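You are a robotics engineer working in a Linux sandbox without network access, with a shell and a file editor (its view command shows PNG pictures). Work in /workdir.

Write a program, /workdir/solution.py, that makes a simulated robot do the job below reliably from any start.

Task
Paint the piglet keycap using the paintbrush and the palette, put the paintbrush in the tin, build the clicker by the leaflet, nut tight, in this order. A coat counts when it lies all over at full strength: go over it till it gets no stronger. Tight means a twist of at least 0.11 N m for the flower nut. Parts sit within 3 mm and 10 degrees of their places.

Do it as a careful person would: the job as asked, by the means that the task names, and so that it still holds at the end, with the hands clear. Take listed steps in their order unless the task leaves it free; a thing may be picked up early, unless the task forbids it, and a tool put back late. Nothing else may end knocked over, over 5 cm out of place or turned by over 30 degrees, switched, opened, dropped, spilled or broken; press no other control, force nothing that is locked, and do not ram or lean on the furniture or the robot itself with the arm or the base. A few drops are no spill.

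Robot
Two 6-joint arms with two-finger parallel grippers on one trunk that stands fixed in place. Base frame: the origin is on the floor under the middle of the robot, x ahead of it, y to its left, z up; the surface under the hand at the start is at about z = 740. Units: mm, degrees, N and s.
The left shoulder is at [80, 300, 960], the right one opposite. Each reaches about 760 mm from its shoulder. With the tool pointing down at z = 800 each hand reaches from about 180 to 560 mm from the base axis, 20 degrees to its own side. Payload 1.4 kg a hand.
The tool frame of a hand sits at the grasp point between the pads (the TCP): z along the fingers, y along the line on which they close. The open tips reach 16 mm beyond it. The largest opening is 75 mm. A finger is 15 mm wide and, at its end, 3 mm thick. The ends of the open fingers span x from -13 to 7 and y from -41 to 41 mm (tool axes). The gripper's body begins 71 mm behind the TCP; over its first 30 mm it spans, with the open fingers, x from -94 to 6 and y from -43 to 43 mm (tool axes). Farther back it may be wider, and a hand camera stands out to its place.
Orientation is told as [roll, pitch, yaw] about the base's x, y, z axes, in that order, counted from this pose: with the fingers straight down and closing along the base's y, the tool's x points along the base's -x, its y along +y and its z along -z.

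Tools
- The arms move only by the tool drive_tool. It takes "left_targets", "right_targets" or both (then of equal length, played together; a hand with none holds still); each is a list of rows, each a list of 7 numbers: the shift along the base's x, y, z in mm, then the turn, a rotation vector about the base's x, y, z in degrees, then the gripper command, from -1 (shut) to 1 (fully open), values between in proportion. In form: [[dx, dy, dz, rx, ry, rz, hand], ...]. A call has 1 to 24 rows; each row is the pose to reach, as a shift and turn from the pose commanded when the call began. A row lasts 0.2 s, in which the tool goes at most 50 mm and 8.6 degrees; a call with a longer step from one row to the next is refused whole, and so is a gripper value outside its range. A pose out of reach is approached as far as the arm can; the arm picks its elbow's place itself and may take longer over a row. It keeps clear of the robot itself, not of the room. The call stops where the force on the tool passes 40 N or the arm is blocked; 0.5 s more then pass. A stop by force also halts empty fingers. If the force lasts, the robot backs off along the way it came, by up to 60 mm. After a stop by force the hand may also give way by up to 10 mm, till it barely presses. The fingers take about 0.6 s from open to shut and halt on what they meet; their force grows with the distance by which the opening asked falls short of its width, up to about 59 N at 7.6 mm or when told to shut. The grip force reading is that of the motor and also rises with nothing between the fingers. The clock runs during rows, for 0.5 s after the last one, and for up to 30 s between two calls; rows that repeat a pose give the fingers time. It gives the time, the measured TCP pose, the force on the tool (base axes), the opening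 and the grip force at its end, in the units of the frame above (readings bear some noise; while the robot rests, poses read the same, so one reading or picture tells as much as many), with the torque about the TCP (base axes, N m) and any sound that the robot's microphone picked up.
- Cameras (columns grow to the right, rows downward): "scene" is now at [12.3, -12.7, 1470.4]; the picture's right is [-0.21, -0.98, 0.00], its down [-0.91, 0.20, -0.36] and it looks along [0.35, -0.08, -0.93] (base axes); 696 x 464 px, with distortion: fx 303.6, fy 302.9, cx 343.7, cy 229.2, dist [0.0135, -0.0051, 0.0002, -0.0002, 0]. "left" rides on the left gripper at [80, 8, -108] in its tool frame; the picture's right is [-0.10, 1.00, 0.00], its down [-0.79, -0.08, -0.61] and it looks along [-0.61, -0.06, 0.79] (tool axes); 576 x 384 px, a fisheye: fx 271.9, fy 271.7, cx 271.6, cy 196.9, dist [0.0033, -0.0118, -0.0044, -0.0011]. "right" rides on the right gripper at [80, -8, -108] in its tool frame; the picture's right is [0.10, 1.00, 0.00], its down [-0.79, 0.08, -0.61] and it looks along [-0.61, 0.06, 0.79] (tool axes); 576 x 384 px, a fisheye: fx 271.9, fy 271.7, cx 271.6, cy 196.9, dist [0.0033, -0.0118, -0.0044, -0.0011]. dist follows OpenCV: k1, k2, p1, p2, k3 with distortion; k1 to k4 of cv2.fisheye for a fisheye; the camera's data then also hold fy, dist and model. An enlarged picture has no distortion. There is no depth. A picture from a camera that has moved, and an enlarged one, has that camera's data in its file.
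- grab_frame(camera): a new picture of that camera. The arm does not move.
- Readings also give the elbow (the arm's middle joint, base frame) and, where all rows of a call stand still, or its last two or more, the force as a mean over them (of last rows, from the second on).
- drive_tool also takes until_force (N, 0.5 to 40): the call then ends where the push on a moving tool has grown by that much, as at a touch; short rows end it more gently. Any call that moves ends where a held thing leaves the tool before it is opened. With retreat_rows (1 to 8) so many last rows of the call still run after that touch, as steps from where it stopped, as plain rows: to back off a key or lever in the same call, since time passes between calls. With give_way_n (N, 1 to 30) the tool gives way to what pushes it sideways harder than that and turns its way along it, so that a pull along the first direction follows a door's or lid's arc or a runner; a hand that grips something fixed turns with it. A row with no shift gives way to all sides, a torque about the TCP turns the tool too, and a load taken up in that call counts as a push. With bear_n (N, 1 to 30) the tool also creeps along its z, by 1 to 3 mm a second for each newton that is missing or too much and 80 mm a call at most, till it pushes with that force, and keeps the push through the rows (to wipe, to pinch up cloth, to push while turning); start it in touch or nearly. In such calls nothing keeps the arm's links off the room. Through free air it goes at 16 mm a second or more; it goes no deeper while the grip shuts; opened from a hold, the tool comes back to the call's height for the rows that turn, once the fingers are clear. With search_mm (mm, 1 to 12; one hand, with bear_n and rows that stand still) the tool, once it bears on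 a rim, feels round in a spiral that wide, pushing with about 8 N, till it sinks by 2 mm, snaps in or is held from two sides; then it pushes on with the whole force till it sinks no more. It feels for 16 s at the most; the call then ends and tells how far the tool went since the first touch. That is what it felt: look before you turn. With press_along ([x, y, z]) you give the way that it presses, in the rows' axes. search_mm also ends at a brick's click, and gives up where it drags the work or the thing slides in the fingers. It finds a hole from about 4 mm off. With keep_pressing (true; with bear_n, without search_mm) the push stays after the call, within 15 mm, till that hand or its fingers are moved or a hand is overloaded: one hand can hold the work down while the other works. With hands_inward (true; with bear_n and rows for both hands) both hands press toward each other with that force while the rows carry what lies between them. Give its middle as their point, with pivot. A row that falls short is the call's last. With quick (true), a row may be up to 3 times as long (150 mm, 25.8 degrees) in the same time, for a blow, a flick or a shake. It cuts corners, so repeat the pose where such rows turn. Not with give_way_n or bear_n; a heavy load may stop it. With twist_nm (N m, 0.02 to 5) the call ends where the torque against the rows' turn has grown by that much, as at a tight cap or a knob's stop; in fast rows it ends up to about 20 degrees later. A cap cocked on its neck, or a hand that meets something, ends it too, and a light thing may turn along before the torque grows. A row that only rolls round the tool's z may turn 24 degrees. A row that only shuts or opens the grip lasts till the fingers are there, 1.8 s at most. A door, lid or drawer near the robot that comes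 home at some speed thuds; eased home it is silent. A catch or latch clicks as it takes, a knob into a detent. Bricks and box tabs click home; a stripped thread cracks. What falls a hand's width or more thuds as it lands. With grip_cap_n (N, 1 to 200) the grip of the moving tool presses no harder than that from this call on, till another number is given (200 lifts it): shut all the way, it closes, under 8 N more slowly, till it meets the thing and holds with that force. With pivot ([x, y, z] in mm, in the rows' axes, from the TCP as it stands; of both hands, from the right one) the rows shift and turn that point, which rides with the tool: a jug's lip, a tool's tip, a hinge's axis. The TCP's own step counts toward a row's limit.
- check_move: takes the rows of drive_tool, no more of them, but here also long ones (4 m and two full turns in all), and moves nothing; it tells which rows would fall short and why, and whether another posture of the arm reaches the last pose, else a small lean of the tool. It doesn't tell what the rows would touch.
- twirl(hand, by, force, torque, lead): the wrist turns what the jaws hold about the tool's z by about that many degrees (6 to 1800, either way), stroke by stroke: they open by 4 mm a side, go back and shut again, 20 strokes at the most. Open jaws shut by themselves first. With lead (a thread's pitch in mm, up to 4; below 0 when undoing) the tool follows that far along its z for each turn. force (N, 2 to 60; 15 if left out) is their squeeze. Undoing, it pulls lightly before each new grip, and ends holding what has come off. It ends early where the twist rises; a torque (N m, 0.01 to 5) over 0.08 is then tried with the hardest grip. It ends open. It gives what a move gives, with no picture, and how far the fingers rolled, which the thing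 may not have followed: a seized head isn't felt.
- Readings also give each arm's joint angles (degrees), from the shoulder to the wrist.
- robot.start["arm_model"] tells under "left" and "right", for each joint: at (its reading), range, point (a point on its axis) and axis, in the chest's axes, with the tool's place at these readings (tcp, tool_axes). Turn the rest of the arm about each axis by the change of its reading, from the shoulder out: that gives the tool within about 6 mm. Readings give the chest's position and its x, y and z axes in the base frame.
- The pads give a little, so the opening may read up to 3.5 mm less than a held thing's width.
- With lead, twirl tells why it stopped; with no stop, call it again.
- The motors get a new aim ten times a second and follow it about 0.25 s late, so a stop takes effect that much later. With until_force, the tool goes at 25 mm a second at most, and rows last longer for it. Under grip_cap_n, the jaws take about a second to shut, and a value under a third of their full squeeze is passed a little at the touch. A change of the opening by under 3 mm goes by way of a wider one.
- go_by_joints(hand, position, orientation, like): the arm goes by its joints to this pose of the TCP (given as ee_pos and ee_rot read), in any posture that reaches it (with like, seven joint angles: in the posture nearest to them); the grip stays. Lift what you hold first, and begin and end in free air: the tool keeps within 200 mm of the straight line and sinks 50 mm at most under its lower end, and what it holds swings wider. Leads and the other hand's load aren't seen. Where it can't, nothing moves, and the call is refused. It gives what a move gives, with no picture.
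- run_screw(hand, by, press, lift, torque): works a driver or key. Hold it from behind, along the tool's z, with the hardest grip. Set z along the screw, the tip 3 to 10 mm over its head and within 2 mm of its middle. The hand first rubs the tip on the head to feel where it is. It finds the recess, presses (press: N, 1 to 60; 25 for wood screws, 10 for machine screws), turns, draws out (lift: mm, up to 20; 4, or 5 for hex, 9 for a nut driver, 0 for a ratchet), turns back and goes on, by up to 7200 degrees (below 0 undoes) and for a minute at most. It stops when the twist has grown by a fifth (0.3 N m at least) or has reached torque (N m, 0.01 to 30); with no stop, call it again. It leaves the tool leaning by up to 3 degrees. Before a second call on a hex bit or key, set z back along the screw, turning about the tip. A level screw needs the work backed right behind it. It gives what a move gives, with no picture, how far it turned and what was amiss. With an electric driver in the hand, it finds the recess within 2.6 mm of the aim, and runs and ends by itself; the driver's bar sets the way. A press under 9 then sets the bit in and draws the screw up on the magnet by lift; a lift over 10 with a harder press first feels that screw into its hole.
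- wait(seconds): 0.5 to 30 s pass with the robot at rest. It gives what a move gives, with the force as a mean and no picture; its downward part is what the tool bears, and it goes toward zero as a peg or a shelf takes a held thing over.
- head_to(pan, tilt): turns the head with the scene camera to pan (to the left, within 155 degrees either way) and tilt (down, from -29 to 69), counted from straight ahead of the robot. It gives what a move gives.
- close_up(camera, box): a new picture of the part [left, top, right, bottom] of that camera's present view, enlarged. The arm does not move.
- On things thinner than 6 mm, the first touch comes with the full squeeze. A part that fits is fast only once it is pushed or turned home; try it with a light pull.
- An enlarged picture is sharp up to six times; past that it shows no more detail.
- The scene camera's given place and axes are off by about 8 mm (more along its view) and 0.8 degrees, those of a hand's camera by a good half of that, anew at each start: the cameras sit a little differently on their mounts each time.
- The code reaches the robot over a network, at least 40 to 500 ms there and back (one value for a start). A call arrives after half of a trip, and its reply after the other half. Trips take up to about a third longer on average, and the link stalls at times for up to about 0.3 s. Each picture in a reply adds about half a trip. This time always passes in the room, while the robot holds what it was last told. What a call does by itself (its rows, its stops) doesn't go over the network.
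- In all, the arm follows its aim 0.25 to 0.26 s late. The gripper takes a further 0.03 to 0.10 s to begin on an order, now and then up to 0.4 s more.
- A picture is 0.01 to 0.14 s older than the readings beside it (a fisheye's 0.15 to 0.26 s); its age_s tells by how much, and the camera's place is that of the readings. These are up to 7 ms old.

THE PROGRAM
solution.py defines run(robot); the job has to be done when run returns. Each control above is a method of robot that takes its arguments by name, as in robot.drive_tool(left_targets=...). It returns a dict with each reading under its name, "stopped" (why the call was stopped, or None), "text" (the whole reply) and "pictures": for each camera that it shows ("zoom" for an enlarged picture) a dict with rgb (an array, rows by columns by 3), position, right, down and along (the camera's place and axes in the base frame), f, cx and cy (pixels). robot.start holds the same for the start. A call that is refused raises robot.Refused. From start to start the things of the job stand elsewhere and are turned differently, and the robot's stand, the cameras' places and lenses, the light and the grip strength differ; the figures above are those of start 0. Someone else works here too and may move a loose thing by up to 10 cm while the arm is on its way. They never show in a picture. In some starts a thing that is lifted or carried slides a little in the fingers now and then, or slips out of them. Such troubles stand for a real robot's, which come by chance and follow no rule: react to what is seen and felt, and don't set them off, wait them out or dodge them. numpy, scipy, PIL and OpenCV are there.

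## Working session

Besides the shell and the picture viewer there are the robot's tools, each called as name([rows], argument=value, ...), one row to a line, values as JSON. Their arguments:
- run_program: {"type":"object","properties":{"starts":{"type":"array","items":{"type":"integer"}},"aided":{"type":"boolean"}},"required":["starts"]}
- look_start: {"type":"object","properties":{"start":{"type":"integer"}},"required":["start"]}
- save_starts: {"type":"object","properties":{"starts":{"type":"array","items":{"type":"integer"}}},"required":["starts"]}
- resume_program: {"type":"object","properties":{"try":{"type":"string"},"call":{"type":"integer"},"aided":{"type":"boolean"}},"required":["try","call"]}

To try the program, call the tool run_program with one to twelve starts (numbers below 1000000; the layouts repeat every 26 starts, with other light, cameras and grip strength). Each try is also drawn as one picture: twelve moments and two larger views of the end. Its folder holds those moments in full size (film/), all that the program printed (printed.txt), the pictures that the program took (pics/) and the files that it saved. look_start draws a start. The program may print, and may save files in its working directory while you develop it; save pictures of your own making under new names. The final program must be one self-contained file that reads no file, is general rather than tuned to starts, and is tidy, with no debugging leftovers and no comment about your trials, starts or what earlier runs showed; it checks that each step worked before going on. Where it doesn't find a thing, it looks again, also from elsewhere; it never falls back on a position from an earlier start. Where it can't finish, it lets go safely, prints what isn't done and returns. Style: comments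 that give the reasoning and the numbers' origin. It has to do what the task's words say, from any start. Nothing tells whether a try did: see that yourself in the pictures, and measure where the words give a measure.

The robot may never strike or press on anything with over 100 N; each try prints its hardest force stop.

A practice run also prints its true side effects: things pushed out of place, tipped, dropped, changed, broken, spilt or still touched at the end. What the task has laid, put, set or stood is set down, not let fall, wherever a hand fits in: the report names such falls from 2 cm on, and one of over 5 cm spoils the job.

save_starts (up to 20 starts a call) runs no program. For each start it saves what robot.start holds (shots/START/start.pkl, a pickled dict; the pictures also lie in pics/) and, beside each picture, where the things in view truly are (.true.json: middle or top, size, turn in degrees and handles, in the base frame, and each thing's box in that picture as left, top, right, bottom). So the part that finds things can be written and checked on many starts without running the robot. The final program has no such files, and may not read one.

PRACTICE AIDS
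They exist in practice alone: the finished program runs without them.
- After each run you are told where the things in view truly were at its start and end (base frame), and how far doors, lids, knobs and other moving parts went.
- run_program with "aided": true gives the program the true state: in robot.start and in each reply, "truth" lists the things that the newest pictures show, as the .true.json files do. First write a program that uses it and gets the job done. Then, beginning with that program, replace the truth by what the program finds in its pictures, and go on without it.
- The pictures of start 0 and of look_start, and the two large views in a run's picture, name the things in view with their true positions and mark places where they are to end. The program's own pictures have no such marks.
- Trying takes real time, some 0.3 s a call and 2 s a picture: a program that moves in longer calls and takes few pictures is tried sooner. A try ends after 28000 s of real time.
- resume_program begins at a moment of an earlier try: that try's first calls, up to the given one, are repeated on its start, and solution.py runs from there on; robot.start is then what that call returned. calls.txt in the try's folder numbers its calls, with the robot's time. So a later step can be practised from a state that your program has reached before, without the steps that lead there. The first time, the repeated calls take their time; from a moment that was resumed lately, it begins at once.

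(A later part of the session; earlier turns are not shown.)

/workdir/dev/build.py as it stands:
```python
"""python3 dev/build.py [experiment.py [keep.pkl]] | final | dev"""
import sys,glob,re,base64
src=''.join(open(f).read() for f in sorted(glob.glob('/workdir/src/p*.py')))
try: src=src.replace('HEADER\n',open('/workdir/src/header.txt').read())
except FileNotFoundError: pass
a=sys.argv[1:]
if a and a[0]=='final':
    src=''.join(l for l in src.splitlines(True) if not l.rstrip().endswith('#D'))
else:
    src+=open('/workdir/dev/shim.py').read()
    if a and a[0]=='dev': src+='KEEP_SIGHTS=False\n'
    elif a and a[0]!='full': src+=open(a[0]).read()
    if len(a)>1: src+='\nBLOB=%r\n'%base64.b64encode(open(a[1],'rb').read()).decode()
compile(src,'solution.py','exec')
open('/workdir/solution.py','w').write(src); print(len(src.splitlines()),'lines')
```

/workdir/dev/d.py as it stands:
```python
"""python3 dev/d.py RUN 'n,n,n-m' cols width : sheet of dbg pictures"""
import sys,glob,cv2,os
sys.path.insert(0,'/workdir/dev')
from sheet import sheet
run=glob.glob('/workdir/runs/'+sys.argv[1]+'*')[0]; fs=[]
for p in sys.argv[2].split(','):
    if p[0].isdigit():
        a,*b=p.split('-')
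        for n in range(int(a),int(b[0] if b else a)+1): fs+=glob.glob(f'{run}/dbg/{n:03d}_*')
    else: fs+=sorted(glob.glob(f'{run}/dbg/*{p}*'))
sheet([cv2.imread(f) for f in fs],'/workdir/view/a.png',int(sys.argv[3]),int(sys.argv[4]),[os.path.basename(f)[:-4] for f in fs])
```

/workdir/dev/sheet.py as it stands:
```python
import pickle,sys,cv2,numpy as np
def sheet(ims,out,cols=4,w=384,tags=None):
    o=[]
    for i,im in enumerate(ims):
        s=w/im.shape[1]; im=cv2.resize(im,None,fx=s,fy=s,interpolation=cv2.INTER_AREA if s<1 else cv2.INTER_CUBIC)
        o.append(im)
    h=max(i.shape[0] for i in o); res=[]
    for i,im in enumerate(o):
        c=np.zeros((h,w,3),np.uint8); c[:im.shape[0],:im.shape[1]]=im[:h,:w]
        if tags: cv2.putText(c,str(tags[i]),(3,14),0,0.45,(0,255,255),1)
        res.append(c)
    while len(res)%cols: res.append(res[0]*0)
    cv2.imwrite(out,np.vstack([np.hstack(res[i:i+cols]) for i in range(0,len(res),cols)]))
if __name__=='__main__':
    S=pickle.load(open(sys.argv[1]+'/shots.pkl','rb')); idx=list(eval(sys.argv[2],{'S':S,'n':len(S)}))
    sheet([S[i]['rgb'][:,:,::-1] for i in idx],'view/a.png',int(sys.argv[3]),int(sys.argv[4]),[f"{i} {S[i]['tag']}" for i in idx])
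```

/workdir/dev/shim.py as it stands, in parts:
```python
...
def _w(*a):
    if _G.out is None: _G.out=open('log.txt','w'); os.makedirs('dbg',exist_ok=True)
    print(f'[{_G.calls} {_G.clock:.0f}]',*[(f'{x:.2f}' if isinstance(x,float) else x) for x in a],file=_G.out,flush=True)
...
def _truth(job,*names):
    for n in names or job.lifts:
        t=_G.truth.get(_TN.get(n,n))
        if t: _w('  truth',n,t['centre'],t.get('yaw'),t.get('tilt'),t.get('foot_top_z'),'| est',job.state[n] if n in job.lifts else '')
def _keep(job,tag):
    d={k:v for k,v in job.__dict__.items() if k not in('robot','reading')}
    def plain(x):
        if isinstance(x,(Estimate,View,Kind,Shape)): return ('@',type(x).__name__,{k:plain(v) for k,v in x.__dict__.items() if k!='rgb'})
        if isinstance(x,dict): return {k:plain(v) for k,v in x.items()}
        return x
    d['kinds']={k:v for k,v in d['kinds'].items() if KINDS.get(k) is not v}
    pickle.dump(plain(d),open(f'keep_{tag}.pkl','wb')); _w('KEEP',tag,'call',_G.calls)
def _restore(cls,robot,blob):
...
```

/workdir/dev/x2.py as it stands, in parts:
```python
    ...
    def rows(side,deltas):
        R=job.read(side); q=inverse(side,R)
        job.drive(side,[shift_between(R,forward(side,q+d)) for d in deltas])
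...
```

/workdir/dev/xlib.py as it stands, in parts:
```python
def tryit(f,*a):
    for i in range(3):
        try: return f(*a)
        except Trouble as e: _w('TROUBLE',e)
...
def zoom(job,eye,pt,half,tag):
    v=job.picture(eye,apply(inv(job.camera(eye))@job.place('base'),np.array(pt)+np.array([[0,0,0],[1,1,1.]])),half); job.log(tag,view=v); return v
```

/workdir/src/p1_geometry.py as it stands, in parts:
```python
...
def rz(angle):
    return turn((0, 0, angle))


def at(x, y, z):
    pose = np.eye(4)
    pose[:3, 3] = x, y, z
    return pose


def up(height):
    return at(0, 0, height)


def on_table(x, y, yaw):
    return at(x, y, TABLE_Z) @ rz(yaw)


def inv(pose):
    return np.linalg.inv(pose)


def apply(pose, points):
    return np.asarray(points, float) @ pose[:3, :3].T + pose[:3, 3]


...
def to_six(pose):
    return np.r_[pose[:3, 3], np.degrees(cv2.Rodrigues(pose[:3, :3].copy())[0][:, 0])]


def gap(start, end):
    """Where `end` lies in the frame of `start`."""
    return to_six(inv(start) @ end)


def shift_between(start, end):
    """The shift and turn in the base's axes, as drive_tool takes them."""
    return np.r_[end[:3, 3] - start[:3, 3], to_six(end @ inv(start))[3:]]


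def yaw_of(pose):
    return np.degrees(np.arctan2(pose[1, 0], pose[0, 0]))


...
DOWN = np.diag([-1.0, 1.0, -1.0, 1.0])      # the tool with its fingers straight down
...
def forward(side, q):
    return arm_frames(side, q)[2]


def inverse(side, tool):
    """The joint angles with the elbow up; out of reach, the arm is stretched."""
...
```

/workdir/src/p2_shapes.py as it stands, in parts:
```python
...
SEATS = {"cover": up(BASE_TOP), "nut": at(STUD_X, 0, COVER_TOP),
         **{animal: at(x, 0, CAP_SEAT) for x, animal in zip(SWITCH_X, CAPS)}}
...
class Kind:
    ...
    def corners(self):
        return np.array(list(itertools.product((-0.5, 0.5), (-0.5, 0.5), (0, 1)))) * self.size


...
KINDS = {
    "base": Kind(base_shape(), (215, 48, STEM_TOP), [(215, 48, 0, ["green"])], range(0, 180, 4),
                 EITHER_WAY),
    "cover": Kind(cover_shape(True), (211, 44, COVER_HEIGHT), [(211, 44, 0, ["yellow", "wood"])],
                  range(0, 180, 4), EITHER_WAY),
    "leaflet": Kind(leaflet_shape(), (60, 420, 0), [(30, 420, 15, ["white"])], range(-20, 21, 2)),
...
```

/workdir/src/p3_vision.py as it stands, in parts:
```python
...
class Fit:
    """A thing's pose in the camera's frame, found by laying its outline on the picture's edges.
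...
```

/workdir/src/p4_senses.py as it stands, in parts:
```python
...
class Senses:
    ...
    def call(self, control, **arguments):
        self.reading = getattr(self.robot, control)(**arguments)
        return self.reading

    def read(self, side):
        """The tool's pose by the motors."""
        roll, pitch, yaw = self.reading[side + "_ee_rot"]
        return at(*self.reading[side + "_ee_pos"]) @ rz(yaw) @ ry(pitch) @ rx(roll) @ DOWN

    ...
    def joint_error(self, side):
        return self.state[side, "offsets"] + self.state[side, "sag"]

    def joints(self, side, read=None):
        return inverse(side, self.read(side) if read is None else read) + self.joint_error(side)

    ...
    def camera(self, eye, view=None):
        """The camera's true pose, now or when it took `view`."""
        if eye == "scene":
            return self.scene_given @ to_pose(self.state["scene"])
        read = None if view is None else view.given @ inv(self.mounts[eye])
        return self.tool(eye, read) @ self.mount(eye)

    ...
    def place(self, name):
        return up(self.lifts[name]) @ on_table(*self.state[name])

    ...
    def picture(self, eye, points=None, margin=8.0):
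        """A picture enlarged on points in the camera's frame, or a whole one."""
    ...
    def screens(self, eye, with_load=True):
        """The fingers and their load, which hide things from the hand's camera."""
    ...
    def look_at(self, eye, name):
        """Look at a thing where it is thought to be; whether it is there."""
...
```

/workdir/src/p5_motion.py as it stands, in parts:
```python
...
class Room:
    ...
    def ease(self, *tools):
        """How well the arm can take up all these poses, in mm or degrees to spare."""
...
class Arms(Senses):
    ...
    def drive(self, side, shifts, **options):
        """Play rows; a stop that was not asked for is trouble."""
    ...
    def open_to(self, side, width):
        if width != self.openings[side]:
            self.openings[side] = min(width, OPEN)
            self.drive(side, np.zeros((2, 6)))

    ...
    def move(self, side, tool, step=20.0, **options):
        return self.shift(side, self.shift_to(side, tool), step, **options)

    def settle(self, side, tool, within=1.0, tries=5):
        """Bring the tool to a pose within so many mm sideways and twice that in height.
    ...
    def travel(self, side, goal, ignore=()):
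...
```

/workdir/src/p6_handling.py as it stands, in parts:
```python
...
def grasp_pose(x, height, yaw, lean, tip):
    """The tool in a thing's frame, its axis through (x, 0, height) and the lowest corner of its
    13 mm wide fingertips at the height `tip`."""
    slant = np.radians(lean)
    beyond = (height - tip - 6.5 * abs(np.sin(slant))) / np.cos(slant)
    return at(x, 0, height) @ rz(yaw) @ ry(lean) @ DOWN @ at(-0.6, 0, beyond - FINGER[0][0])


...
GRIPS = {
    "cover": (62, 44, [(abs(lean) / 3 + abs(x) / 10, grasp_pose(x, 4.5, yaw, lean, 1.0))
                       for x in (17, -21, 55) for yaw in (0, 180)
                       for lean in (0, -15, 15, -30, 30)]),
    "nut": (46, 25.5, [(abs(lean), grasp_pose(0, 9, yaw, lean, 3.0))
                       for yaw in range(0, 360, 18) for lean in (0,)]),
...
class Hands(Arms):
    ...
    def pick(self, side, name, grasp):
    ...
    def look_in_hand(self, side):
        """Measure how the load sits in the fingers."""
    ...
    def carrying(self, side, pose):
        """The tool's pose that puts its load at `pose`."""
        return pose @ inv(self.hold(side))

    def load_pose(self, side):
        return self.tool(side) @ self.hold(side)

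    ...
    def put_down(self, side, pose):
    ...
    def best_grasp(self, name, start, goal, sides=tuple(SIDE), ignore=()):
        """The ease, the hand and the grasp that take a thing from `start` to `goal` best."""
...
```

```bash
cd /workdir; grep -v '   > drive' runs/030*/log.txt | cut -c1-420 | tail -75
```

```text
[44 45] see left base share 0.74 seen 0.82 chi 4 [-1.69  1.35 -1.06  0.87  1.22  0.1 ] [0.28 0.41 0.42 0.51 0.3  0.27] #44
[45 45] see left palette share 0.85 seen 0.95 chi 4 [-0.66  0.79 -0.18  0.63  0.21  0.05] [0.32 0.48 0.39 0.18 0.18 0.18] #45
[45 45] route left 0 0 38.18 
[48 50] candidate left cover cover [474.51 219.65] 0.84 276 #46
[48 50] see left cover share 0.84 seen 0.99 chi 8 [-1.36 -6.67  0.26 -0.47 -0.07 -0.18] [0.18 0.32 0.5  0.63 0.35 0.24] #47
[49 50] see left palette share 0.90 seen 0.97 chi 4 [-0.28  0.12  1.61  0.05 -0.4  -0.16] [0.51 0.66 0.52 0.18 0.19 0.19] #48
[49 50] route left 0 0 71.20 
[52 54] candidate left cover cover [471.77 221.24] 0.88 292 #49
[52 54] see left cover share 0.88 seen 0.99 chi 4 [-0.04 -3.1   0.06 -0.86  0.05  0.28] [0.4  0.44 0.6  0.59 0.32 0.25] #50
[52 54] calibrated left [-0.94 -0.33  0.41 -0.47 -0.08 -1.94] [-0.85  1.07 13.11  0.33  0.06  0.14] [-2.83  4.36 -2.05 -0.22  1.16  0.43] 
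[52 54] route left 0 0 72.16 
[53 58]   truth base [306.0, 28.0, 759.0] -169.00 0 [740.0, 778.0] | est [ 302.56   24.46 -169.93]
[53 58]   truth cover [473.0, 226.0, 744.0] -80.00 0 [740.0, 749.0] | est [471.18 220.58 -80.52]
[53 58]   truth leaflet [635.0, -25.0, 873.0] -90.00 0 [740.0, 1005.0] | est [537.08 -31.43  -0.36]
[53 58]   truth tin [267.0, -255.0, 749.0] -94.00 0 [740.0, 758.0] | est [ 260.61 -258.38   85.26]
[53 58]   truth palette [410.0, -93.0, 745.0] -26.00 0 [740.0, 750.0] | est [405.39 -97.44 -26.9 ]
[53 58]   truth brush [385.0, -336.0, 762.0] 28.00 90 [757.0, 768.0] | est [ 377.89 -340.77  117.36]
[53 58]   truth nut [343.0, 368.0, 747.0] -42.00 0 [740.0, 754.0] | est [342.67 363.46  29.89]
[53 58]   truth cow [361.0, 183.0, 747.0] -88.00 0 [740.0, 754.0] | est [358.92 179.26 -88.66]
[53 58]   truth panda [299.0, 140.0, 747.0] 128.00 0 [740.0, 754.0] | est [296.97 136.46 127.15]
[53 58]   truth piglet [383.0, 106.0, 747.0] -23.00 0 [740.0, 754.0] | est [380.87 101.45 -23.87]
[53 58]   truth hen [350.0, 240.0, 747.0] 10.00 0 [740.0, 754.0] | est [348.83 236.59   9.16]
[53 58] KEEP cal call 53
[53 58] 11.32 left [-21.6   0.   16.6   0.   -0.  180. ]
[54 59] route left 0 0 29.23 
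[57 63] see left cover share 0.76 seen 0.80 chi 2 [-2.24 -0.27 -0.55  0.02  0.28  0.15] [0.22 0.15 0.51 1.03 0.3  0.13] #51
[59 65] see left cover share 0.74 seen 0.81 chi 0 [ 0.03  0.   -0.07 -0.01  0.05 -0.04] [0.18 0.13 0.37 0.82 0.24 0.12] #52
[61 69] at grasp left cover [ 0.38 -0.26  0.18  0.1  -0.08  0.04] 
[64 73] in hand left cover 0.64 145 [-0.36 -0.01 -0.43 -0.32  0.01  0.04] [0.14 0.08 0.24 0.72 0.15 0.07] [ -20.95    0.01  -16.33    0.02    0.5  -179.96] #53
[64 73] route left 0 30 2.00 
[66 77] see left base share 0.75 seen 0.53 chi 7 [-2.03 -0.11 -1.25 -0.85  0.31  0.04] [0.28 0.25 0.51 0.38 0.44 0.2 ] #54
[67 77] in hand left cover 0.80 181 [ 0.22  0.06  0.09 -0.48 -0.   -0.07] [0.16 0.08 0.24 0.77 0.16 0.06] [-21.13  -0.05 -16.25  -0.04  -1.27 179.93] #55
[69 80] see left base share 0.75 seen 0.40 chi 4 [ 0.61  0.18  1.04  0.58 -0.34 -0.39] [0.33 0.32 0.59 0.35 0.47 0.26] #56
[73 88] REL [ 0.21  0.01 42.69 -0.09 -0.11  0.06]
[73 88]   truth base [306.0, 28.0, 759.0] -169.00 0 [740.0, 778.0] | est [ 303.11   24.54 -169.93]
[73 88]   truth cover [307.0, 29.0, 786.0] -169.00 0 [781.0, 791.0] | est 
[74 91] REL [ 0.63  0.53 19.06 -0.08 -0.21 -0.04]
[74 91]   truth base [306.0, 28.0, 759.0] -169.00 0 [740.0, 778.0] | est [ 303.11   24.54 -169.93]
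[74 91]   truth cover [307.0, 28.0, 763.0] -169.00 0 [758.0, 767.0] | est 
[77 94] see left base share 0.63 seen 0.60 chi 14 [-2.35  0.14 -2.4   0.56  0.3   0.1 ] [0.32 0.27 0.56 0.52 0.34 0.13] #57
[77 94] KEEP cover call 77
[77 94] 14.34 left [ 0.   0.6 18.6  0.   0.  90. ]
[78 96] route left 0 0 6.29 
[81 101] see left nut share 0.91 seen 1.00 chi 2 [-1.55 -0.94  0.33 -0.49  0.01  0.08] [0.11 0.12 0.28 0.31 0.29 0.23] #58
[83 103] see left nut share 0.92 seen 1.00 chi 5 [-0.13 -0.49  0.4  -0.6  -0.11  0.01] [0.11 0.12 0.27 0.27 0.27 0.21] #59
[85 108] at grasp left nut [-0.07 -0.69  0.24  0.1   0.1  -0.13] 
[88 112] in hand left nut 0.90 64 [-0.06  0.15 -0.27  0.23 -0.08 10.26] [0.05 0.08 0.09 0.22 0.29 0.26] [ -0.72   0.06 -18.23   0.12  -0.23 -79.74] #60
[88 112] [(np.float64(-35.39575752082749), 0), (np.float64(-31.453388465291198), 15), (np.float64(-32.4463949313008), 30), (np.float64(-32.446394931300574), 45), (np.float64(-32.4463949313008), 60), (np.float64(-32.446394931300574), 75), (np.float64(-32.446394931300574), 90), (np.float64(-104.0112217818695), 105), (np.float64(-120.36872923460265), 120), (np.float64(-137.2378654415928), 135), (np.float64(-154.47221055
[88 112] route left 0 50 1.00 
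[91 120] see left base share 0.64 seen 0.72 chi 1 [-1.07  0.37 -0.66 -0.01 -0.03  0.03] [0.18 0.24 0.36 0.46 0.27 0.16] #61
[92 120] in hand left nut 0.89 63 [ 0.16  0.18 -0.32 -0.21 -0.69 -0.88] [0.06 0.1  0.11 0.26 0.29 0.27] [ -0.53  -0.06 -18.54  -0.54  -0.68 -80.58] #62
[94 122] see left base share 0.67 seen 0.70 chi 1 [-0.08  0.04 -0.47  0.09 -0.19 -0.05] [0.27 0.22 0.41 0.42 0.27 0.15] #63
[97 128] REL [85.47 -0.14 41.98 -0.14  0.24 15.14]
[97 128]   truth base [306.0, 28.0, 759.0] -169.00 0 [740.0, 778.0] | est [ 302.1    26.03 -170.  ]
[97 128]   truth nut [222.0, 12.0, 789.0] 134.00 2 [781.0, 796.0] | est 
[98 128] over #64
[99 128] over #65
[99 128] KEEP nutover call 99
[100 131] REL [85.15  0.06 37.41  0.06  0.34 15.24]
[100 131]   truth base [306.0, 28.0, 759.0] -169.00 0 [740.0, 778.0] | est [ 302.1    26.03 -170.  ]
[100 131]   truth nut [222.0, 12.0, 784.0] 134.00 2 [777.0, 792.0] | est 
[101 131] on #66
[102 202]    > twirl l 1 [0] {'hand': 'left', 'by': 360, 'lead': 1, 'force': 15} => [222.4, 17.3, 792.8] [0.3, 2.1, -90.4] F [-0.1, 1.2, -1.4] T [-0.02, 0.1, -0.01] w 26.10 33.00 the arm has no room for the strokes
[102 202]    text: fingers rolled: 2.0 | strokes: 3 | stopped: the arm has no room for the strokes
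[102 202] REL [81.22 -4.59 33.38 -1.59 -0.18 -3.85]
[102 202]   truth base [309.0, 28.0, 759.0] -169.00 0 [740.0, 778.0] | est [ 302.1    26.03 -170.  ]
[102 202]   truth nut [225.0, 12.0, 780.0] 127.00 0 [773.0, 787.0] | est 
[103 202] tw #67
[104 208]    > twirl l 1 [0] {'hand': 'left', 'by': 360, 'lead': 1, 'force': 15} => [223.5, 18.3, 791.7] [0.1, 2.3, -91.6] F [0.4, -0.1, -0.1] T [0.01, 0.0, 0.0] w 61.20 0.10 the arm was blocked (arm near the robot's body); the commanded pose is now the measured one
[104 208]    text: stops so far: 1 | stopped: the arm was blocked (arm near the robot's body); the commanded pose is now the measured one | fingers rolled: 0.0 | strokes: 0
[104 208] REL [79.99 -5.41 32.28 -1.82 -0.32 -5.04]
[104 208]   truth base [309.0, 28.0, 759.0] -169.00 0 [740.0, 778.0] | est [ 302.1    26.03 -170.  ]
[104 208]   truth nut [225.0, 12.0, 780.0] 127.00 0 [773.0, 787.0] | est 
[105 208] tw #68
[105 208] END real 152.93
```

```bash
cd /workdir; python3 dev/d.py 030 '57,61,63-68' 4 480; grep -n "^\[88 112\] \[" runs/030*/log.txt | sed 's/np.float64//g' | cut -c1-900; tail -22 runs/030*/log.txt | grep drive | cut -c1-200
```

```text
137:[88 112] [((-35.39575752082749), 0), ((-31.453388465291198), 15), ((-32.4463949313008), 30), ((-32.446394931300574), 45), ((-32.4463949313008), 60), ((-32.446394931300574), 75), ((-32.446394931300574), 90), ((-104.0112217818695), 105), ((-120.36872923460265), 120), ((-137.2378654415928), 135), ((-154.47221055575378), 150), ((-158.14185482279018), 165), ((-140.84876792444467), 180), ((-148.69895526881956), 195), ((-163.9390176817234), 210), ((-146.58797134697804), 225), ((-142.95148373187436), 240), ((-160.26257935748382), 255), ((-152.3551760053024), 270), ((-135.14544590623606), 285), ((-118.31699292969884), 300), ((-102.00933228778779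), 315), ((-43.19270607204216), 330), ((-42.47445683816193), 345)]
[100 131]    > drive l 7 [0.5, 0.0, -7.0, -0.2, 0.2, -0.1, -1.0]  => [219.4, 11.9, 796.8] [1.2, 0.5, -71.3] F [-0.1, 0.7, 2.4] T [0.01, 0.07, 0.01] w 24.40 55.70 
```

View /workdir/view/a.png

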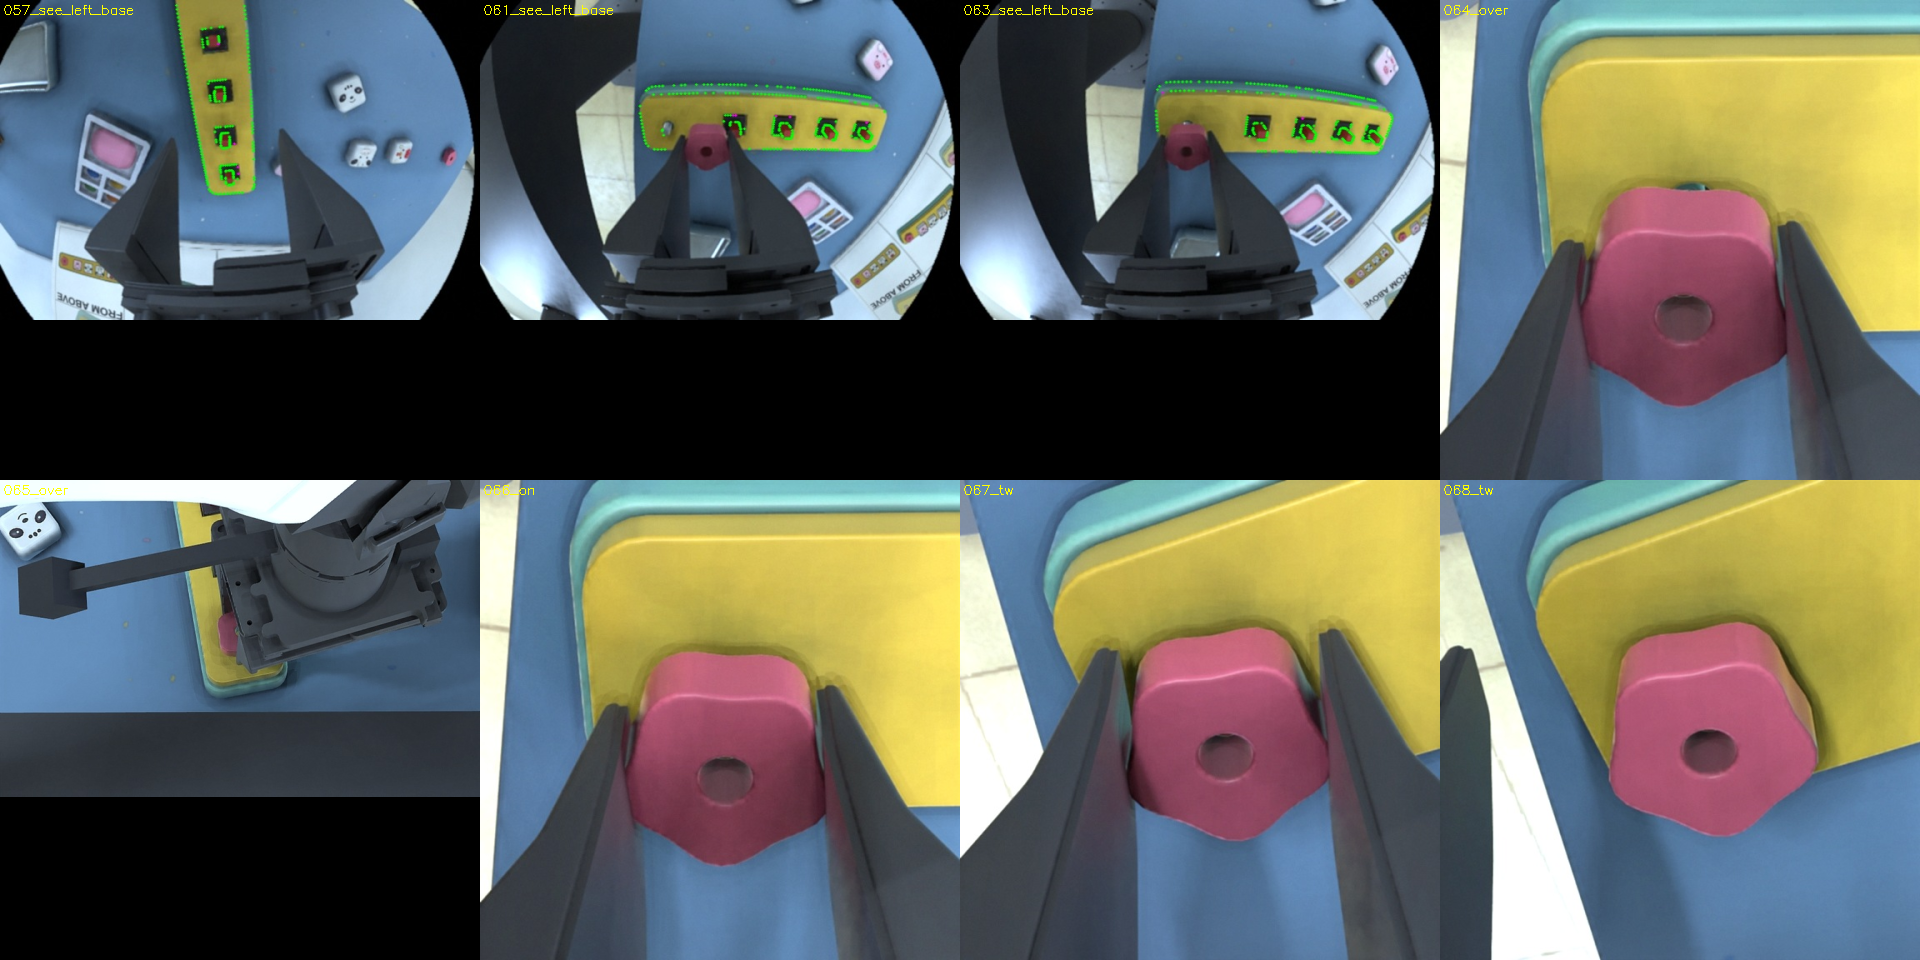

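View /workdir/runs/030_start25/film.png

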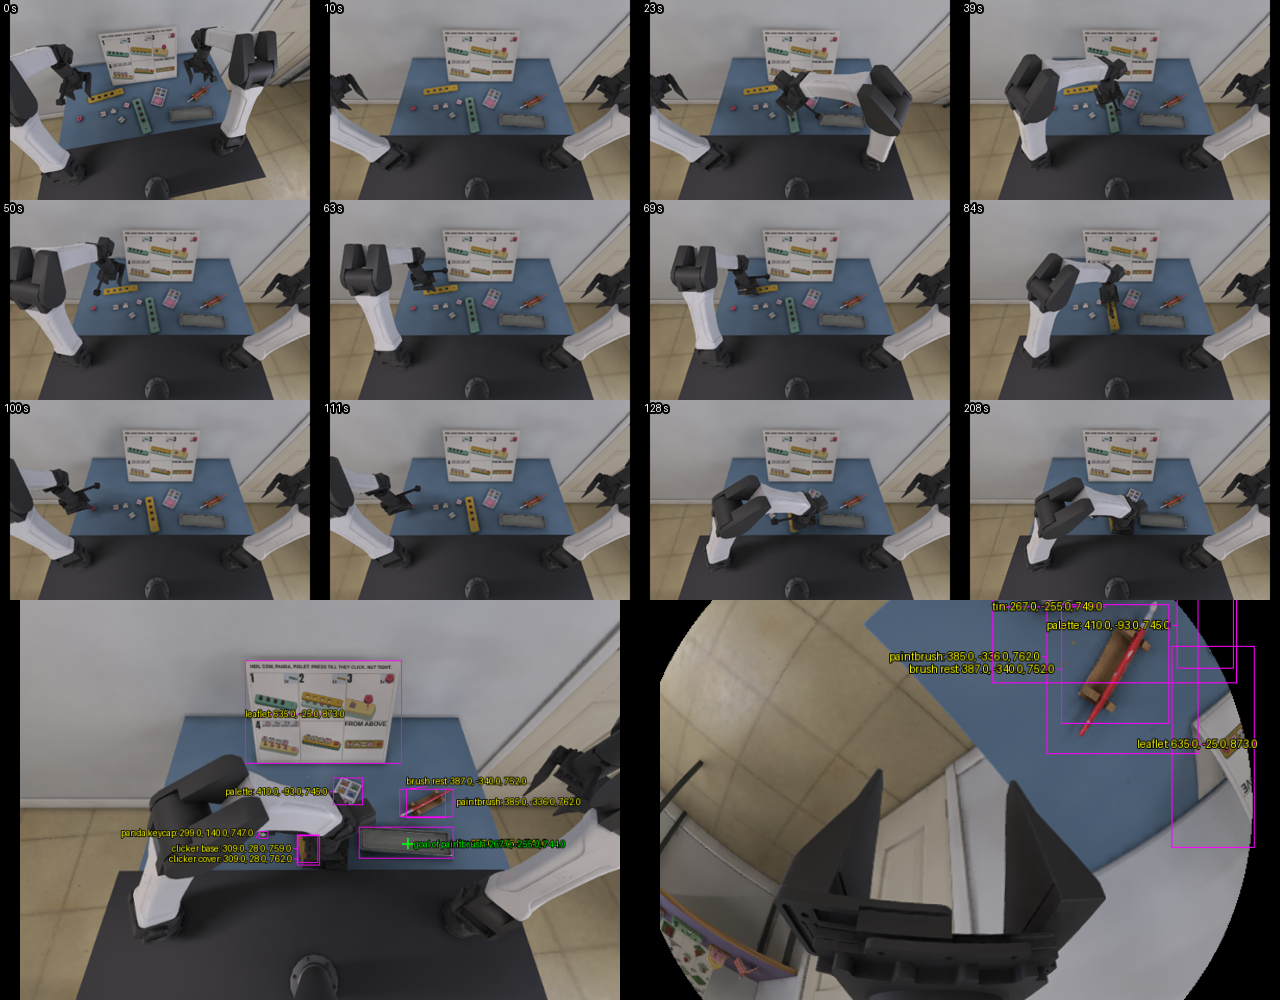

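```bash
cd /workdir
cat > dev/x15b.py <<'E'
GRIPS['base']=(68,48,[(abs(lean)/3+abs(x)/10,grasp_pose(x,10,yaw,lean,4.0)) for x in (0,) for yaw in (0,180) for lean in (0,-15,15)])
def experiment(robot):
    job=_restore(Hands,robot,BLOB)
    def take(n,goal):
        sc,S,G=job.best_grasp(n,job.place(n),goal,ignore=('base',),sides=('left',)); _w(sc,S,to_six(G@inv(DOWN)))
        job.pick(S,n,G); return S
    P=on_table(405,22,-178)
    S=tryit(take,'base',P); job.put_down(S,P); _truth(job,'base','cover')
    S=tryit(take,'nut',job.place('base')@SEATS['nut'])
    def rel(n): _w('REL',gap(job.place('base'),job.load_pose(S)),job.joints(S)); _truth(job,'base',n)
    room=job.room(S,None,('base',))
    e=[(round(room.ease(*[job.carrying(S,job.place('base')@at(85,0,30)@rz(a+b)) for b in(-50,0,50)])),a) for a in range(0,360,15)]; _w(e); A=max(e)[1]
    def goal(y,z,x=0): return job.carrying(S,job.place('base')@at(85,0,z)@rz(A)@at(x,y,0))
    job.travel(S,goal(0,55,-25)); job.look_at(S,'base'); job.look_in_hand(S)
    job.move(S,goal(0,46)); job.look_at(S,'base'); job.settle(S,goal(0,42),0.6); rel('nut')
    job.move(S,goal(0,31),1.5); rel('nut'); zoom(job,S,(85,0,38),30,'on')
    _keep(job,'nuton')
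    for i in range(3):
        job.call('twirl',hand=S,by=360,lead=1,force=15); zoom(job,S,(85,0,38),30,'tw'); rel('nut')
    _keep(job,'nut3')
E
cat dev/xlib.py dev/x15b.py > dev/x15.py; python3 dev/build.py dev/x15.py runs/030_start25/keep_cover.pkl
```

```text
1464 lines
```

resume_program(try="030_start25", call=77, aided=true)

```text
start 25: the program ran to its end; ended at 328 s after 45 calls; force stops 0; side effects: none; picture: runs/031_start25/film.png
truly, at the start (base frame, mm): paintbrush middle [385.0, -336.0, 762.0], turned 28.0 degrees; piglet keycap middle [383.0, 106.0, 747.0], turned -23.0 degrees; palette middle [410.0, -93.0, 745.0], turned -26.0 degrees; tin top [267.0, -255.0, 744.0], turned -94.0 degrees; clicker base middle [306.0, 28.0, 759.0], turned -169.0 degrees; clicker cover middle [473.0, 226.0, 744.0], turned -80.0 degrees; flower nut middle [343.0, 368.0, 747.0], turned -42.0 degrees; hen keycap middle [350.0, 240.0, 747.0], turned 10.0 degrees; cow keycap middle [361.0, 183.0, 747.0], turned -88.0 degrees; panda keycap middle [299.0, 140.0, 747.0], turned 128.0 degrees; brush rest middle [387.0, -340.0, 752.0], turned -62.0 degrees; tin middle [267.0, -255.0, 749.0], turned -94.0 degrees; first switch stem middle [383.0, 42.0, 774.0], slid to -0.0 (shut 0.0, open 3.0); second switch stem middle [345.0, 35.0, 774.0], slid to -0.0 (shut 0.0, open 3.0); third switch stem middle [308.0, 28.0, 774.0], slid to -0.0 (shut 0.0, open 3.0); fourth switch stem middle [271.0, 21.0, 774.0], slid to -0.0 (shut 0.0, open 3.0)
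truly, at the end (base frame, mm): paintbrush middle [385.0, -336.0, 762.0], turned 28.0 degrees; piglet keycap middle [383.0, 106.0, 747.0], turned -23.0 degrees; palette middle [410.0, -93.0, 745.0], turned -26.0 degrees; tin top [267.0, -255.0, 744.0], turned -94.0 degrees; clicker base middle [408.0, 28.0, 759.0], turned -173.0 degrees; clicker cover middle [409.0, 28.0, 762.0], turned -172.0 degrees; flower nut middle [324.0, 17.0, 780.0], turned 91.0 degrees; hen keycap middle [350.0, 240.0, 747.0], turned 10.0 degrees; cow keycap middle [361.0, 183.0, 747.0], turned -88.0 degrees; panda keycap middle [299.0, 140.0, 747.0], turned 128.0 degrees; brush rest middle [387.0, -340.0, 752.0], turned -62.0 degrees; tin middle [267.0, -255.0, 749.0], turned -94.0 degrees; leaflet middle [635.0, -25.0, 873.0], turned -90.0 degrees
truly, parts that move: first switch stem slides from 0 (shut) to 3 (open) mm: -0 at the start, -0 to -0 on the way, -0 at the end; second switch stem slides from 0 (shut) to 3 (open) mm: -0 at the start, -0 to -0 on the way, -0 at the end; third switch stem slides from 0 (shut) to 3 (open) mm: -0 at the start, -0 to -0 on the way, -0 at the end; fourth switch stem slides from 0 (shut) to 3 (open) mm: -0 at the start, -0 to -0 on the way, -0 at the end
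```

```bash
cd /workdir; grep -v '   > drive' runs/031*/log.txt | cut -c1-330 | tail -45
```

```text
[9 108] at grasp left base [-0.02  0.25  1.03  0.09  0.06 -0.25] 
[12 112] in hand left base 0.66 222 [-0.58 -0.3  -0.23 -0.45  0.   -0.02] [0.18 0.17 0.18 0.34 0.14 0.06] [  1.02   0.3  -18.1   -0.01  -0.71 179.98] #3
[12 112] route left 0 15 1.00 
[18 121] see left base share 0.66 seen 0.60 chi 4 [-0.8   0.38 -1.35  0.62  0.38 -0.02] [0.26 0.23 0.39 0.47 0.25 0.12] #4
[18 121]   truth base [408.0, 26.0, 759.0] -177.00 0 [740.0, 778.0] | est [ 404.95   21.93 -178.04]
[18 121]   truth cover [409.0, 26.0, 762.0] -177.00 0 [758.0, 767.0] | est 
[18 121] 15.00 left [ 0.49  0.35 18.6   0.    0.   36.  ]
[19 123] route left 0 30 1.00 
[22 128] see left nut share 0.91 seen 1.00 chi 2 [-1.08 -1.19  0.55 -0.37  0.26 -0.01] [0.12 0.11 0.28 0.32 0.31 0.23] #5
[24 130] see left nut share 0.94 seen 1.00 chi 3 [ 0.12 -0.36  0.29 -0.43  0.25  0.03] [0.12 0.11 0.27 0.3  0.28 0.22] #6
[26 135] at grasp left nut [-0.44 -0.39 -0.06  0.23 -0.2  -0.13] 
[29 138] in hand left nut 0.35 26 [-1.   -0.72 -0.37 -1.23  2.29 -5.56] [0.34 0.27 0.44 0.88 0.7  1.56] [ -1.63   0.01 -18.52  -0.47   2.61 -41.56] #7
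[29 138] [(-126, 0), (-109, 15), (7, 30), (22, 45), (37, 60), (37, 75), (37, 90), (37, 105), (38, 120), (31, 135), (16, 150), (1, 165), (-115, 180), (-132, 195), (-148, 210), (-165, 225), (-148, 240), (-143, 255), (-160, 270), (-153, 285), (-137, 300), (-154, 315), (-159, 330), (-142, 345)]
[29 138] route left 0 50 1.00 
[31 143] see left base share 0.62 seen 0.25 chi 6 [-2.35 -1.42 -0.36 -0.39  0.73  0.46] [0.19 0.21 0.36 0.3  0.32 0.17] #8
[32 143] in hand left nut 0.36 26 [-1.39  0.21  0.79  3.61  1.41 -6.64] [0.38 0.34 0.6  1.21 1.33 2.25] [ -1.4    1.01 -17.36   3.99   0.24 -42.58] #9
[34 145] see left base share 0.66 seen 0.18 chi 3 [ 0.55  0.23  0.46  0.57  0.25 -0.15] [0.34 0.26 0.68 0.48 0.55 0.21] #10
[37 152] REL [ 85.35  -0.03  41.92  -0.1    0.03 120.03] [-44.72  42.6   88.04  49.45  -0.03  22.76]
[37 152]   truth base [408.0, 26.0, 759.0] -177.00 0 [740.0, 778.0] | est [ 404.86   21.76 -177.94]
[37 152]   truth nut [322.0, 21.0, 789.0] -147.00 1 [782.0, 797.0] | est 
[38 154] REL [ 84.4   -0.15  32.85   0.16  -0.06 120.04] [-44.61  43.44  88.81  47.62  -0.04  22.66]
[38 154]   truth base [408.0, 25.0, 759.0] -177.00 1 [740.0, 778.0] | est [ 404.86   21.76 -177.94]
[38 154]   truth nut [323.0, 21.0, 780.0] -146.00 1 [773.0, 787.0] | est 
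[39 154] on #11
[39 154] KEEP nuton call 39
[40 200]    > twirl l 1 [0] {'hand': 'left', 'by': 360, 'lead': 1, 'force': 15} => [320.3, 22.4, 774.2] [-1.6, -0.6, -170.5] F [0.2, -0.1, 0.8] T [-0.04, -0.03, -0.12] w 45.20 13.40 the grip shut on nothing
[40 200]    text: fingers rolled: 130.0 | strokes: 2 | stopped: the grip shut on nothing
[41 200] tw #12
[41 200] REL [ 86.9    0.65  15.77  -1.02  -0.7  -31.17] [ -53.5    34.78  109.06   37.35    0.34 -119.66]
[41 200]   truth base [407.0, 26.0, 759.0] -177.00 0 [740.0, 778.0] | est [ 404.86   21.76 -177.94]
[41 200]   truth nut [323.0, 22.0, 780.0] 87.00 0 [773.0, 787.0] | est 
[42 262]    > twirl l 1 [0] {'hand': 'left', 'by': 360, 'lead': 1, 'force': 15} => [317.4, 20.8, 761.6] [-2.2, -0.5, -171.0] F [-0.1, -0.7, -0.1] T [0.01, -0.02, -0.02] w 74.70 0.10 
[42 262]    text: fingers rolled: 3.0 | strokes: 3
[43 262] tw #13
[43 262] REL [ 89.89   1.91   3.2   -1.62  -0.83 -31.67] [ -54.16   36.8   109.23   35.64    0.7  -119.49]
[43 262]   truth base [408.0, 29.0, 759.0] -173.00 0 [740.0, 778.0] | est [ 404.86   21.76 -177.94]
[43 262]   truth nut [323.0, 20.0, 780.0] 90.00 0 [773.0, 787.0] | est 
[44 327]    > twirl l 1 [0] {'hand': 'left', 'by': 360, 'lead': 1, 'force': 15} => [314.6, 19.7, 758.1] [-2.4, 0.2, -171.8] F [0.3, -0.2, 1.4] T [-0.1, -0.01, -0.03] w 74.60 0.10 
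[44 327]    text: fingers rolled: 3.0 | strokes: 3
[45 327] tw #14
[45 327] REL [ 92.55   2.79  -0.27  -2.08  -0.24 -32.45] [ -54.92   37.09  109.96   34.49    1.42 -119.51]
[45 327]   truth base [408.0, 28.0, 759.0] -173.00 0 [740.0, 778.0] | est [ 404.86   21.76 -177.94]
[45 327]   truth nut [324.0, 17.0, 780.0] 91.00 0 [773.0, 787.0] | est 
[45 327] KEEP nut3 call 45
[45 327] END real 96.25
```

```bash
cd /workdir; python3 dev/d.py 031 '5-14' 5 380; grep -A3 "twirl" runs/031*/calls.txt | head; ls runs/031*/ runs/031*/film
```

```text
117 199.9 s twirl
118 200.0 s close_up
119 262.4 s twirl
120 262.7 s close_up
121 327.3 s twirl
122 327.5 s close_up
runs/031_start25/:
calls.txt
dbg
film
film.png
keep_nut3.pkl
keep_nuton.pkl
log.txt
pics
printed.txt
sights.pkl
solution.py

runs/031_start25/film:
00_0s.png
01_14s.png
02_39s.png
03_50s.png
04_63s.png
05_84s.png
06_97s.png
07_114s.png
08_128s.png
09_144s.png
10_262s.png
11_328s.png
```

View /workdir/view/a.png

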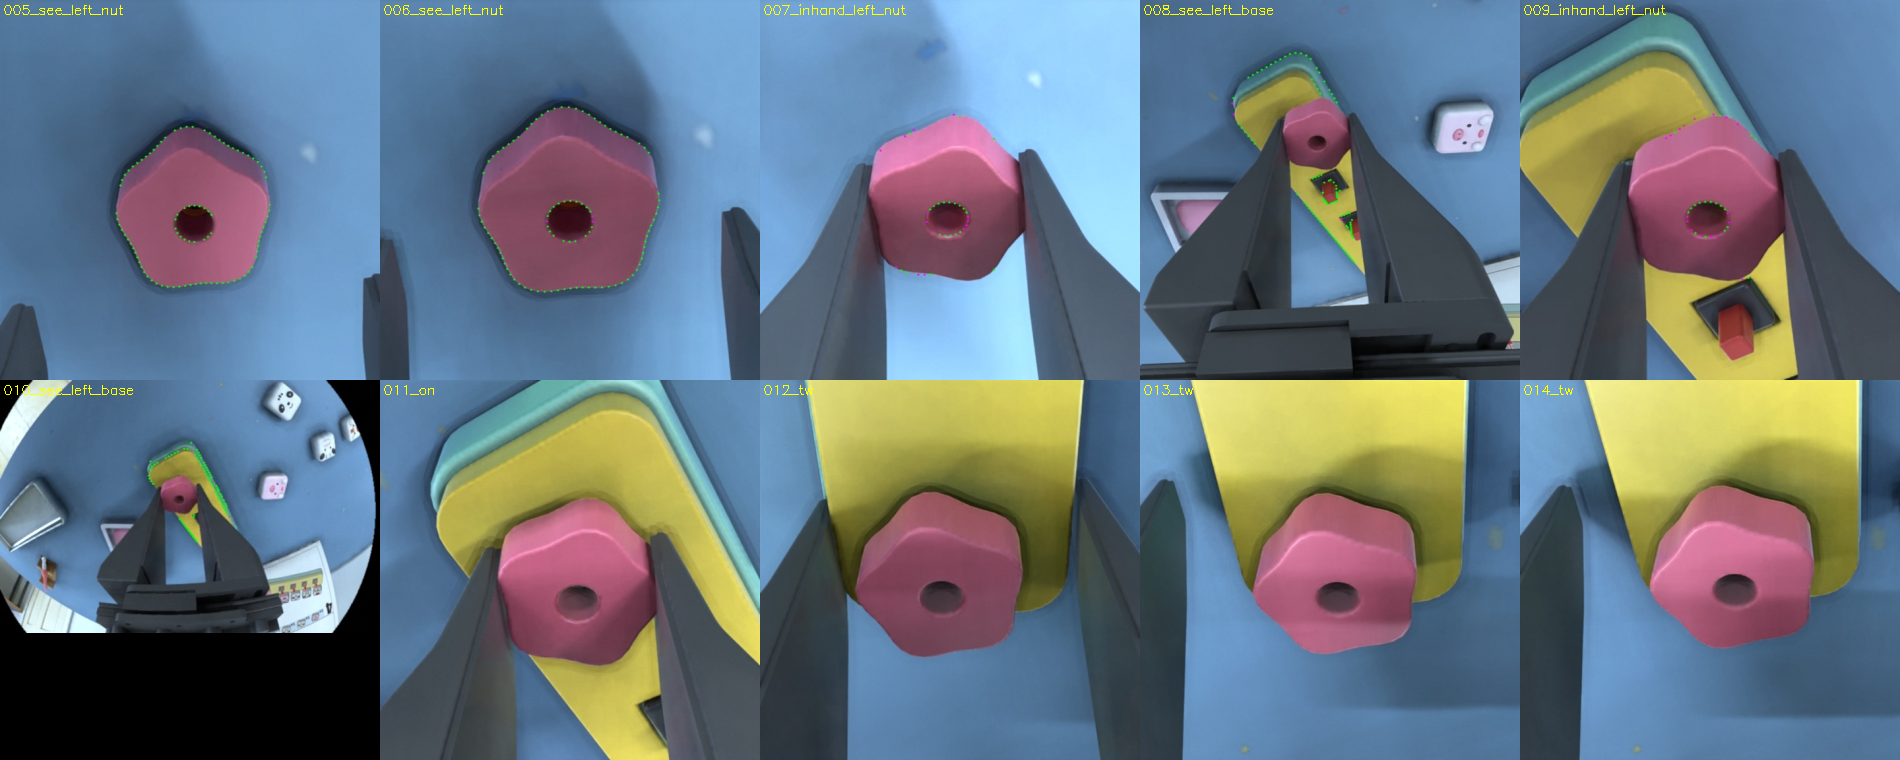

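```bash
cd /workdir
cat > dev/x16b.py <<'E'
def nutfit(job,S,guess):
    g=inv(job.camera(S))@guess; k=KINDS['nut']
    v=job.picture(S,apply(g,k.corners()),12)
    f=max((Fit(v,k.shape,g@o,(4,4,3,1,1,20),4,job.screens(S,False)) for o in k.others),key=lambda f:f.share)
    P=job.camera(S)@f.pose; job.log('nutfit',f.share,gap(guess,P),to_six(P),fit=f); return P
def roll(job,S,angle,sink=0,step=15,**k):
    n=int(abs(angle)/step)+1; s=np.minimum(np.arange(1,n+3)/n,1)
    ax=job.read(S)[:3,2]
    return job.drive(S,[np.r_[0,0,0,ax*angle*x] for x in s],**k)
def experiment(robot):
    job=_restore(Hands,robot,BLOB); S='left'
    N=job.load_pose(S); job.loads.pop(S)
    job.open_to(S,40)
    def tool(N,yaw,dz=0): return at(*N[:3,3])@up(dz)@grasp_pose(0,9,yaw,0,3.0)
    def spin(N,y0,y1,dz,**k):
        n=int(abs(y1-y0)/8)+1; start=job.read(S); rows=[]
        for y in [*np.linspace(y0,y1,n+1)[1:],y1]:
            rows.append(shift_between(start,forward(S,inverse(S,tool(N,y,dz))-job.joint_error(S))))
        job.drive(S,rows,**k)
    y=yaw_of(job.tool(S)@DOWN); _w('yaw',y)
    hi,lo=35,-125
    spin(N,y,hi,1)
    for i in range(8):
        N=nutfit(job,S,at(*N[:3,3])); job.move(S,tool(N,hi),4); _w('at',gap(tool(N,hi),job.tool(S)))
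        job.open_to(S,21); spin(N,hi,lo,-3); _w('end',gap(tool(N,lo),job.tool(S)))
        job.log('v',view=job.picture(S,apply(inv(job.camera(S)),[N[:3,3]]),40)); _truth(job,'nut','base')
        job.open_to(S,40); N=nutfit(job,S,at(*N[:3,3])); spin(N,lo,hi,1)
    _keep(job,'n8')
E
cat dev/xlib.py dev/x16b.py > dev/x16.py; python3 dev/build.py dev/x16.py runs/031_start25/keep_nuton.pkl
```

```text
1472 lines
```

resume_program(try="031_start25", call=116, aided=true)

```text
start 25: the program ran to its end; ended at 276 s after 66 calls; force stops 0; side effects: none; picture: runs/032_start25/film.png
truly, at the start (base frame, mm): paintbrush middle [385.0, -336.0, 762.0], turned 28.0 degrees; piglet keycap middle [383.0, 106.0, 747.0], turned -23.0 degrees; palette middle [410.0, -93.0, 745.0], turned -26.0 degrees; tin top [267.0, -255.0, 744.0], turned -94.0 degrees; clicker base middle [306.0, 28.0, 759.0], turned -169.0 degrees; clicker cover middle [473.0, 226.0, 744.0], turned -80.0 degrees; flower nut middle [343.0, 368.0, 747.0], turned -42.0 degrees; hen keycap middle [350.0, 240.0, 747.0], turned 10.0 degrees; cow keycap middle [361.0, 183.0, 747.0], turned -88.0 degrees; panda keycap middle [299.0, 140.0, 747.0], turned 128.0 degrees; brush rest middle [387.0, -340.0, 752.0], turned -62.0 degrees; tin middle [267.0, -255.0, 749.0], turned -94.0 degrees; first switch stem middle [383.0, 42.0, 774.0], slid to -0.0 (shut 0.0, open 3.0); second switch stem middle [345.0, 35.0, 774.0], slid to -0.0 (shut 0.0, open 3.0); third switch stem middle [308.0, 28.0, 774.0], slid to -0.0 (shut 0.0, open 3.0); fourth switch stem middle [271.0, 21.0, 774.0], slid to -0.0 (shut 0.0, open 3.0)
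truly, at the end (base frame, mm): paintbrush middle [385.0, -336.0, 762.0], turned 28.0 degrees; piglet keycap middle [383.0, 106.0, 747.0], turned -23.0 degrees; palette middle [410.0, -93.0, 745.0], turned -26.0 degrees; tin top [267.0, -255.0, 744.0], turned -94.0 degrees; clicker base middle [409.0, 34.0, 759.0], turned 176.0 degrees; clicker cover middle [410.0, 34.0, 762.0], turned 177.0 degrees; flower nut middle [324.0, 39.0, 776.0], turned 33.0 degrees; hen keycap middle [350.0, 240.0, 747.0], turned 10.0 degrees; cow keycap middle [361.0, 183.0, 747.0], turned -88.0 degrees; panda keycap middle [299.0, 140.0, 747.0], turned 128.0 degrees; fourth switch stem middle [373.0, 36.0, 774.0], slid to -0.0 (shut 0.0, open 3.0); third switch stem middle [411.0, 34.0, 774.0], slid to -0.0 (shut 0.0, open 3.0); second switch stem middle [449.0, 31.0, 774.0], slid to -0.0 (shut 0.0, open 3.0); first switch stem middle [487.0, 29.0, 774.0], slid to -0.0 (shut 0.0, open 3.0); brush rest middle [387.0, -340.0, 752.0], turned -62.0 degrees; tin middle [267.0, -255.0, 749.0], turned -94.0 degrees
truly, parts that move: first switch stem slides from 0 (shut) to 3 (open) mm: -0 at the start, -0 to -0 on the way, -0 at the end; second switch stem slides from 0 (shut) to 3 (open) mm: -0 at the start, -0 to -0 on the way, -0 at the end; third switch stem slides from 0 (shut) to 3 (open) mm: -0 at the start, -0 to -0 on the way, -0 at the end; fourth switch stem slides from 0 (shut) to 3 (open) mm: -0 at the start, -0 to -0 on the way, -0 at the end
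```

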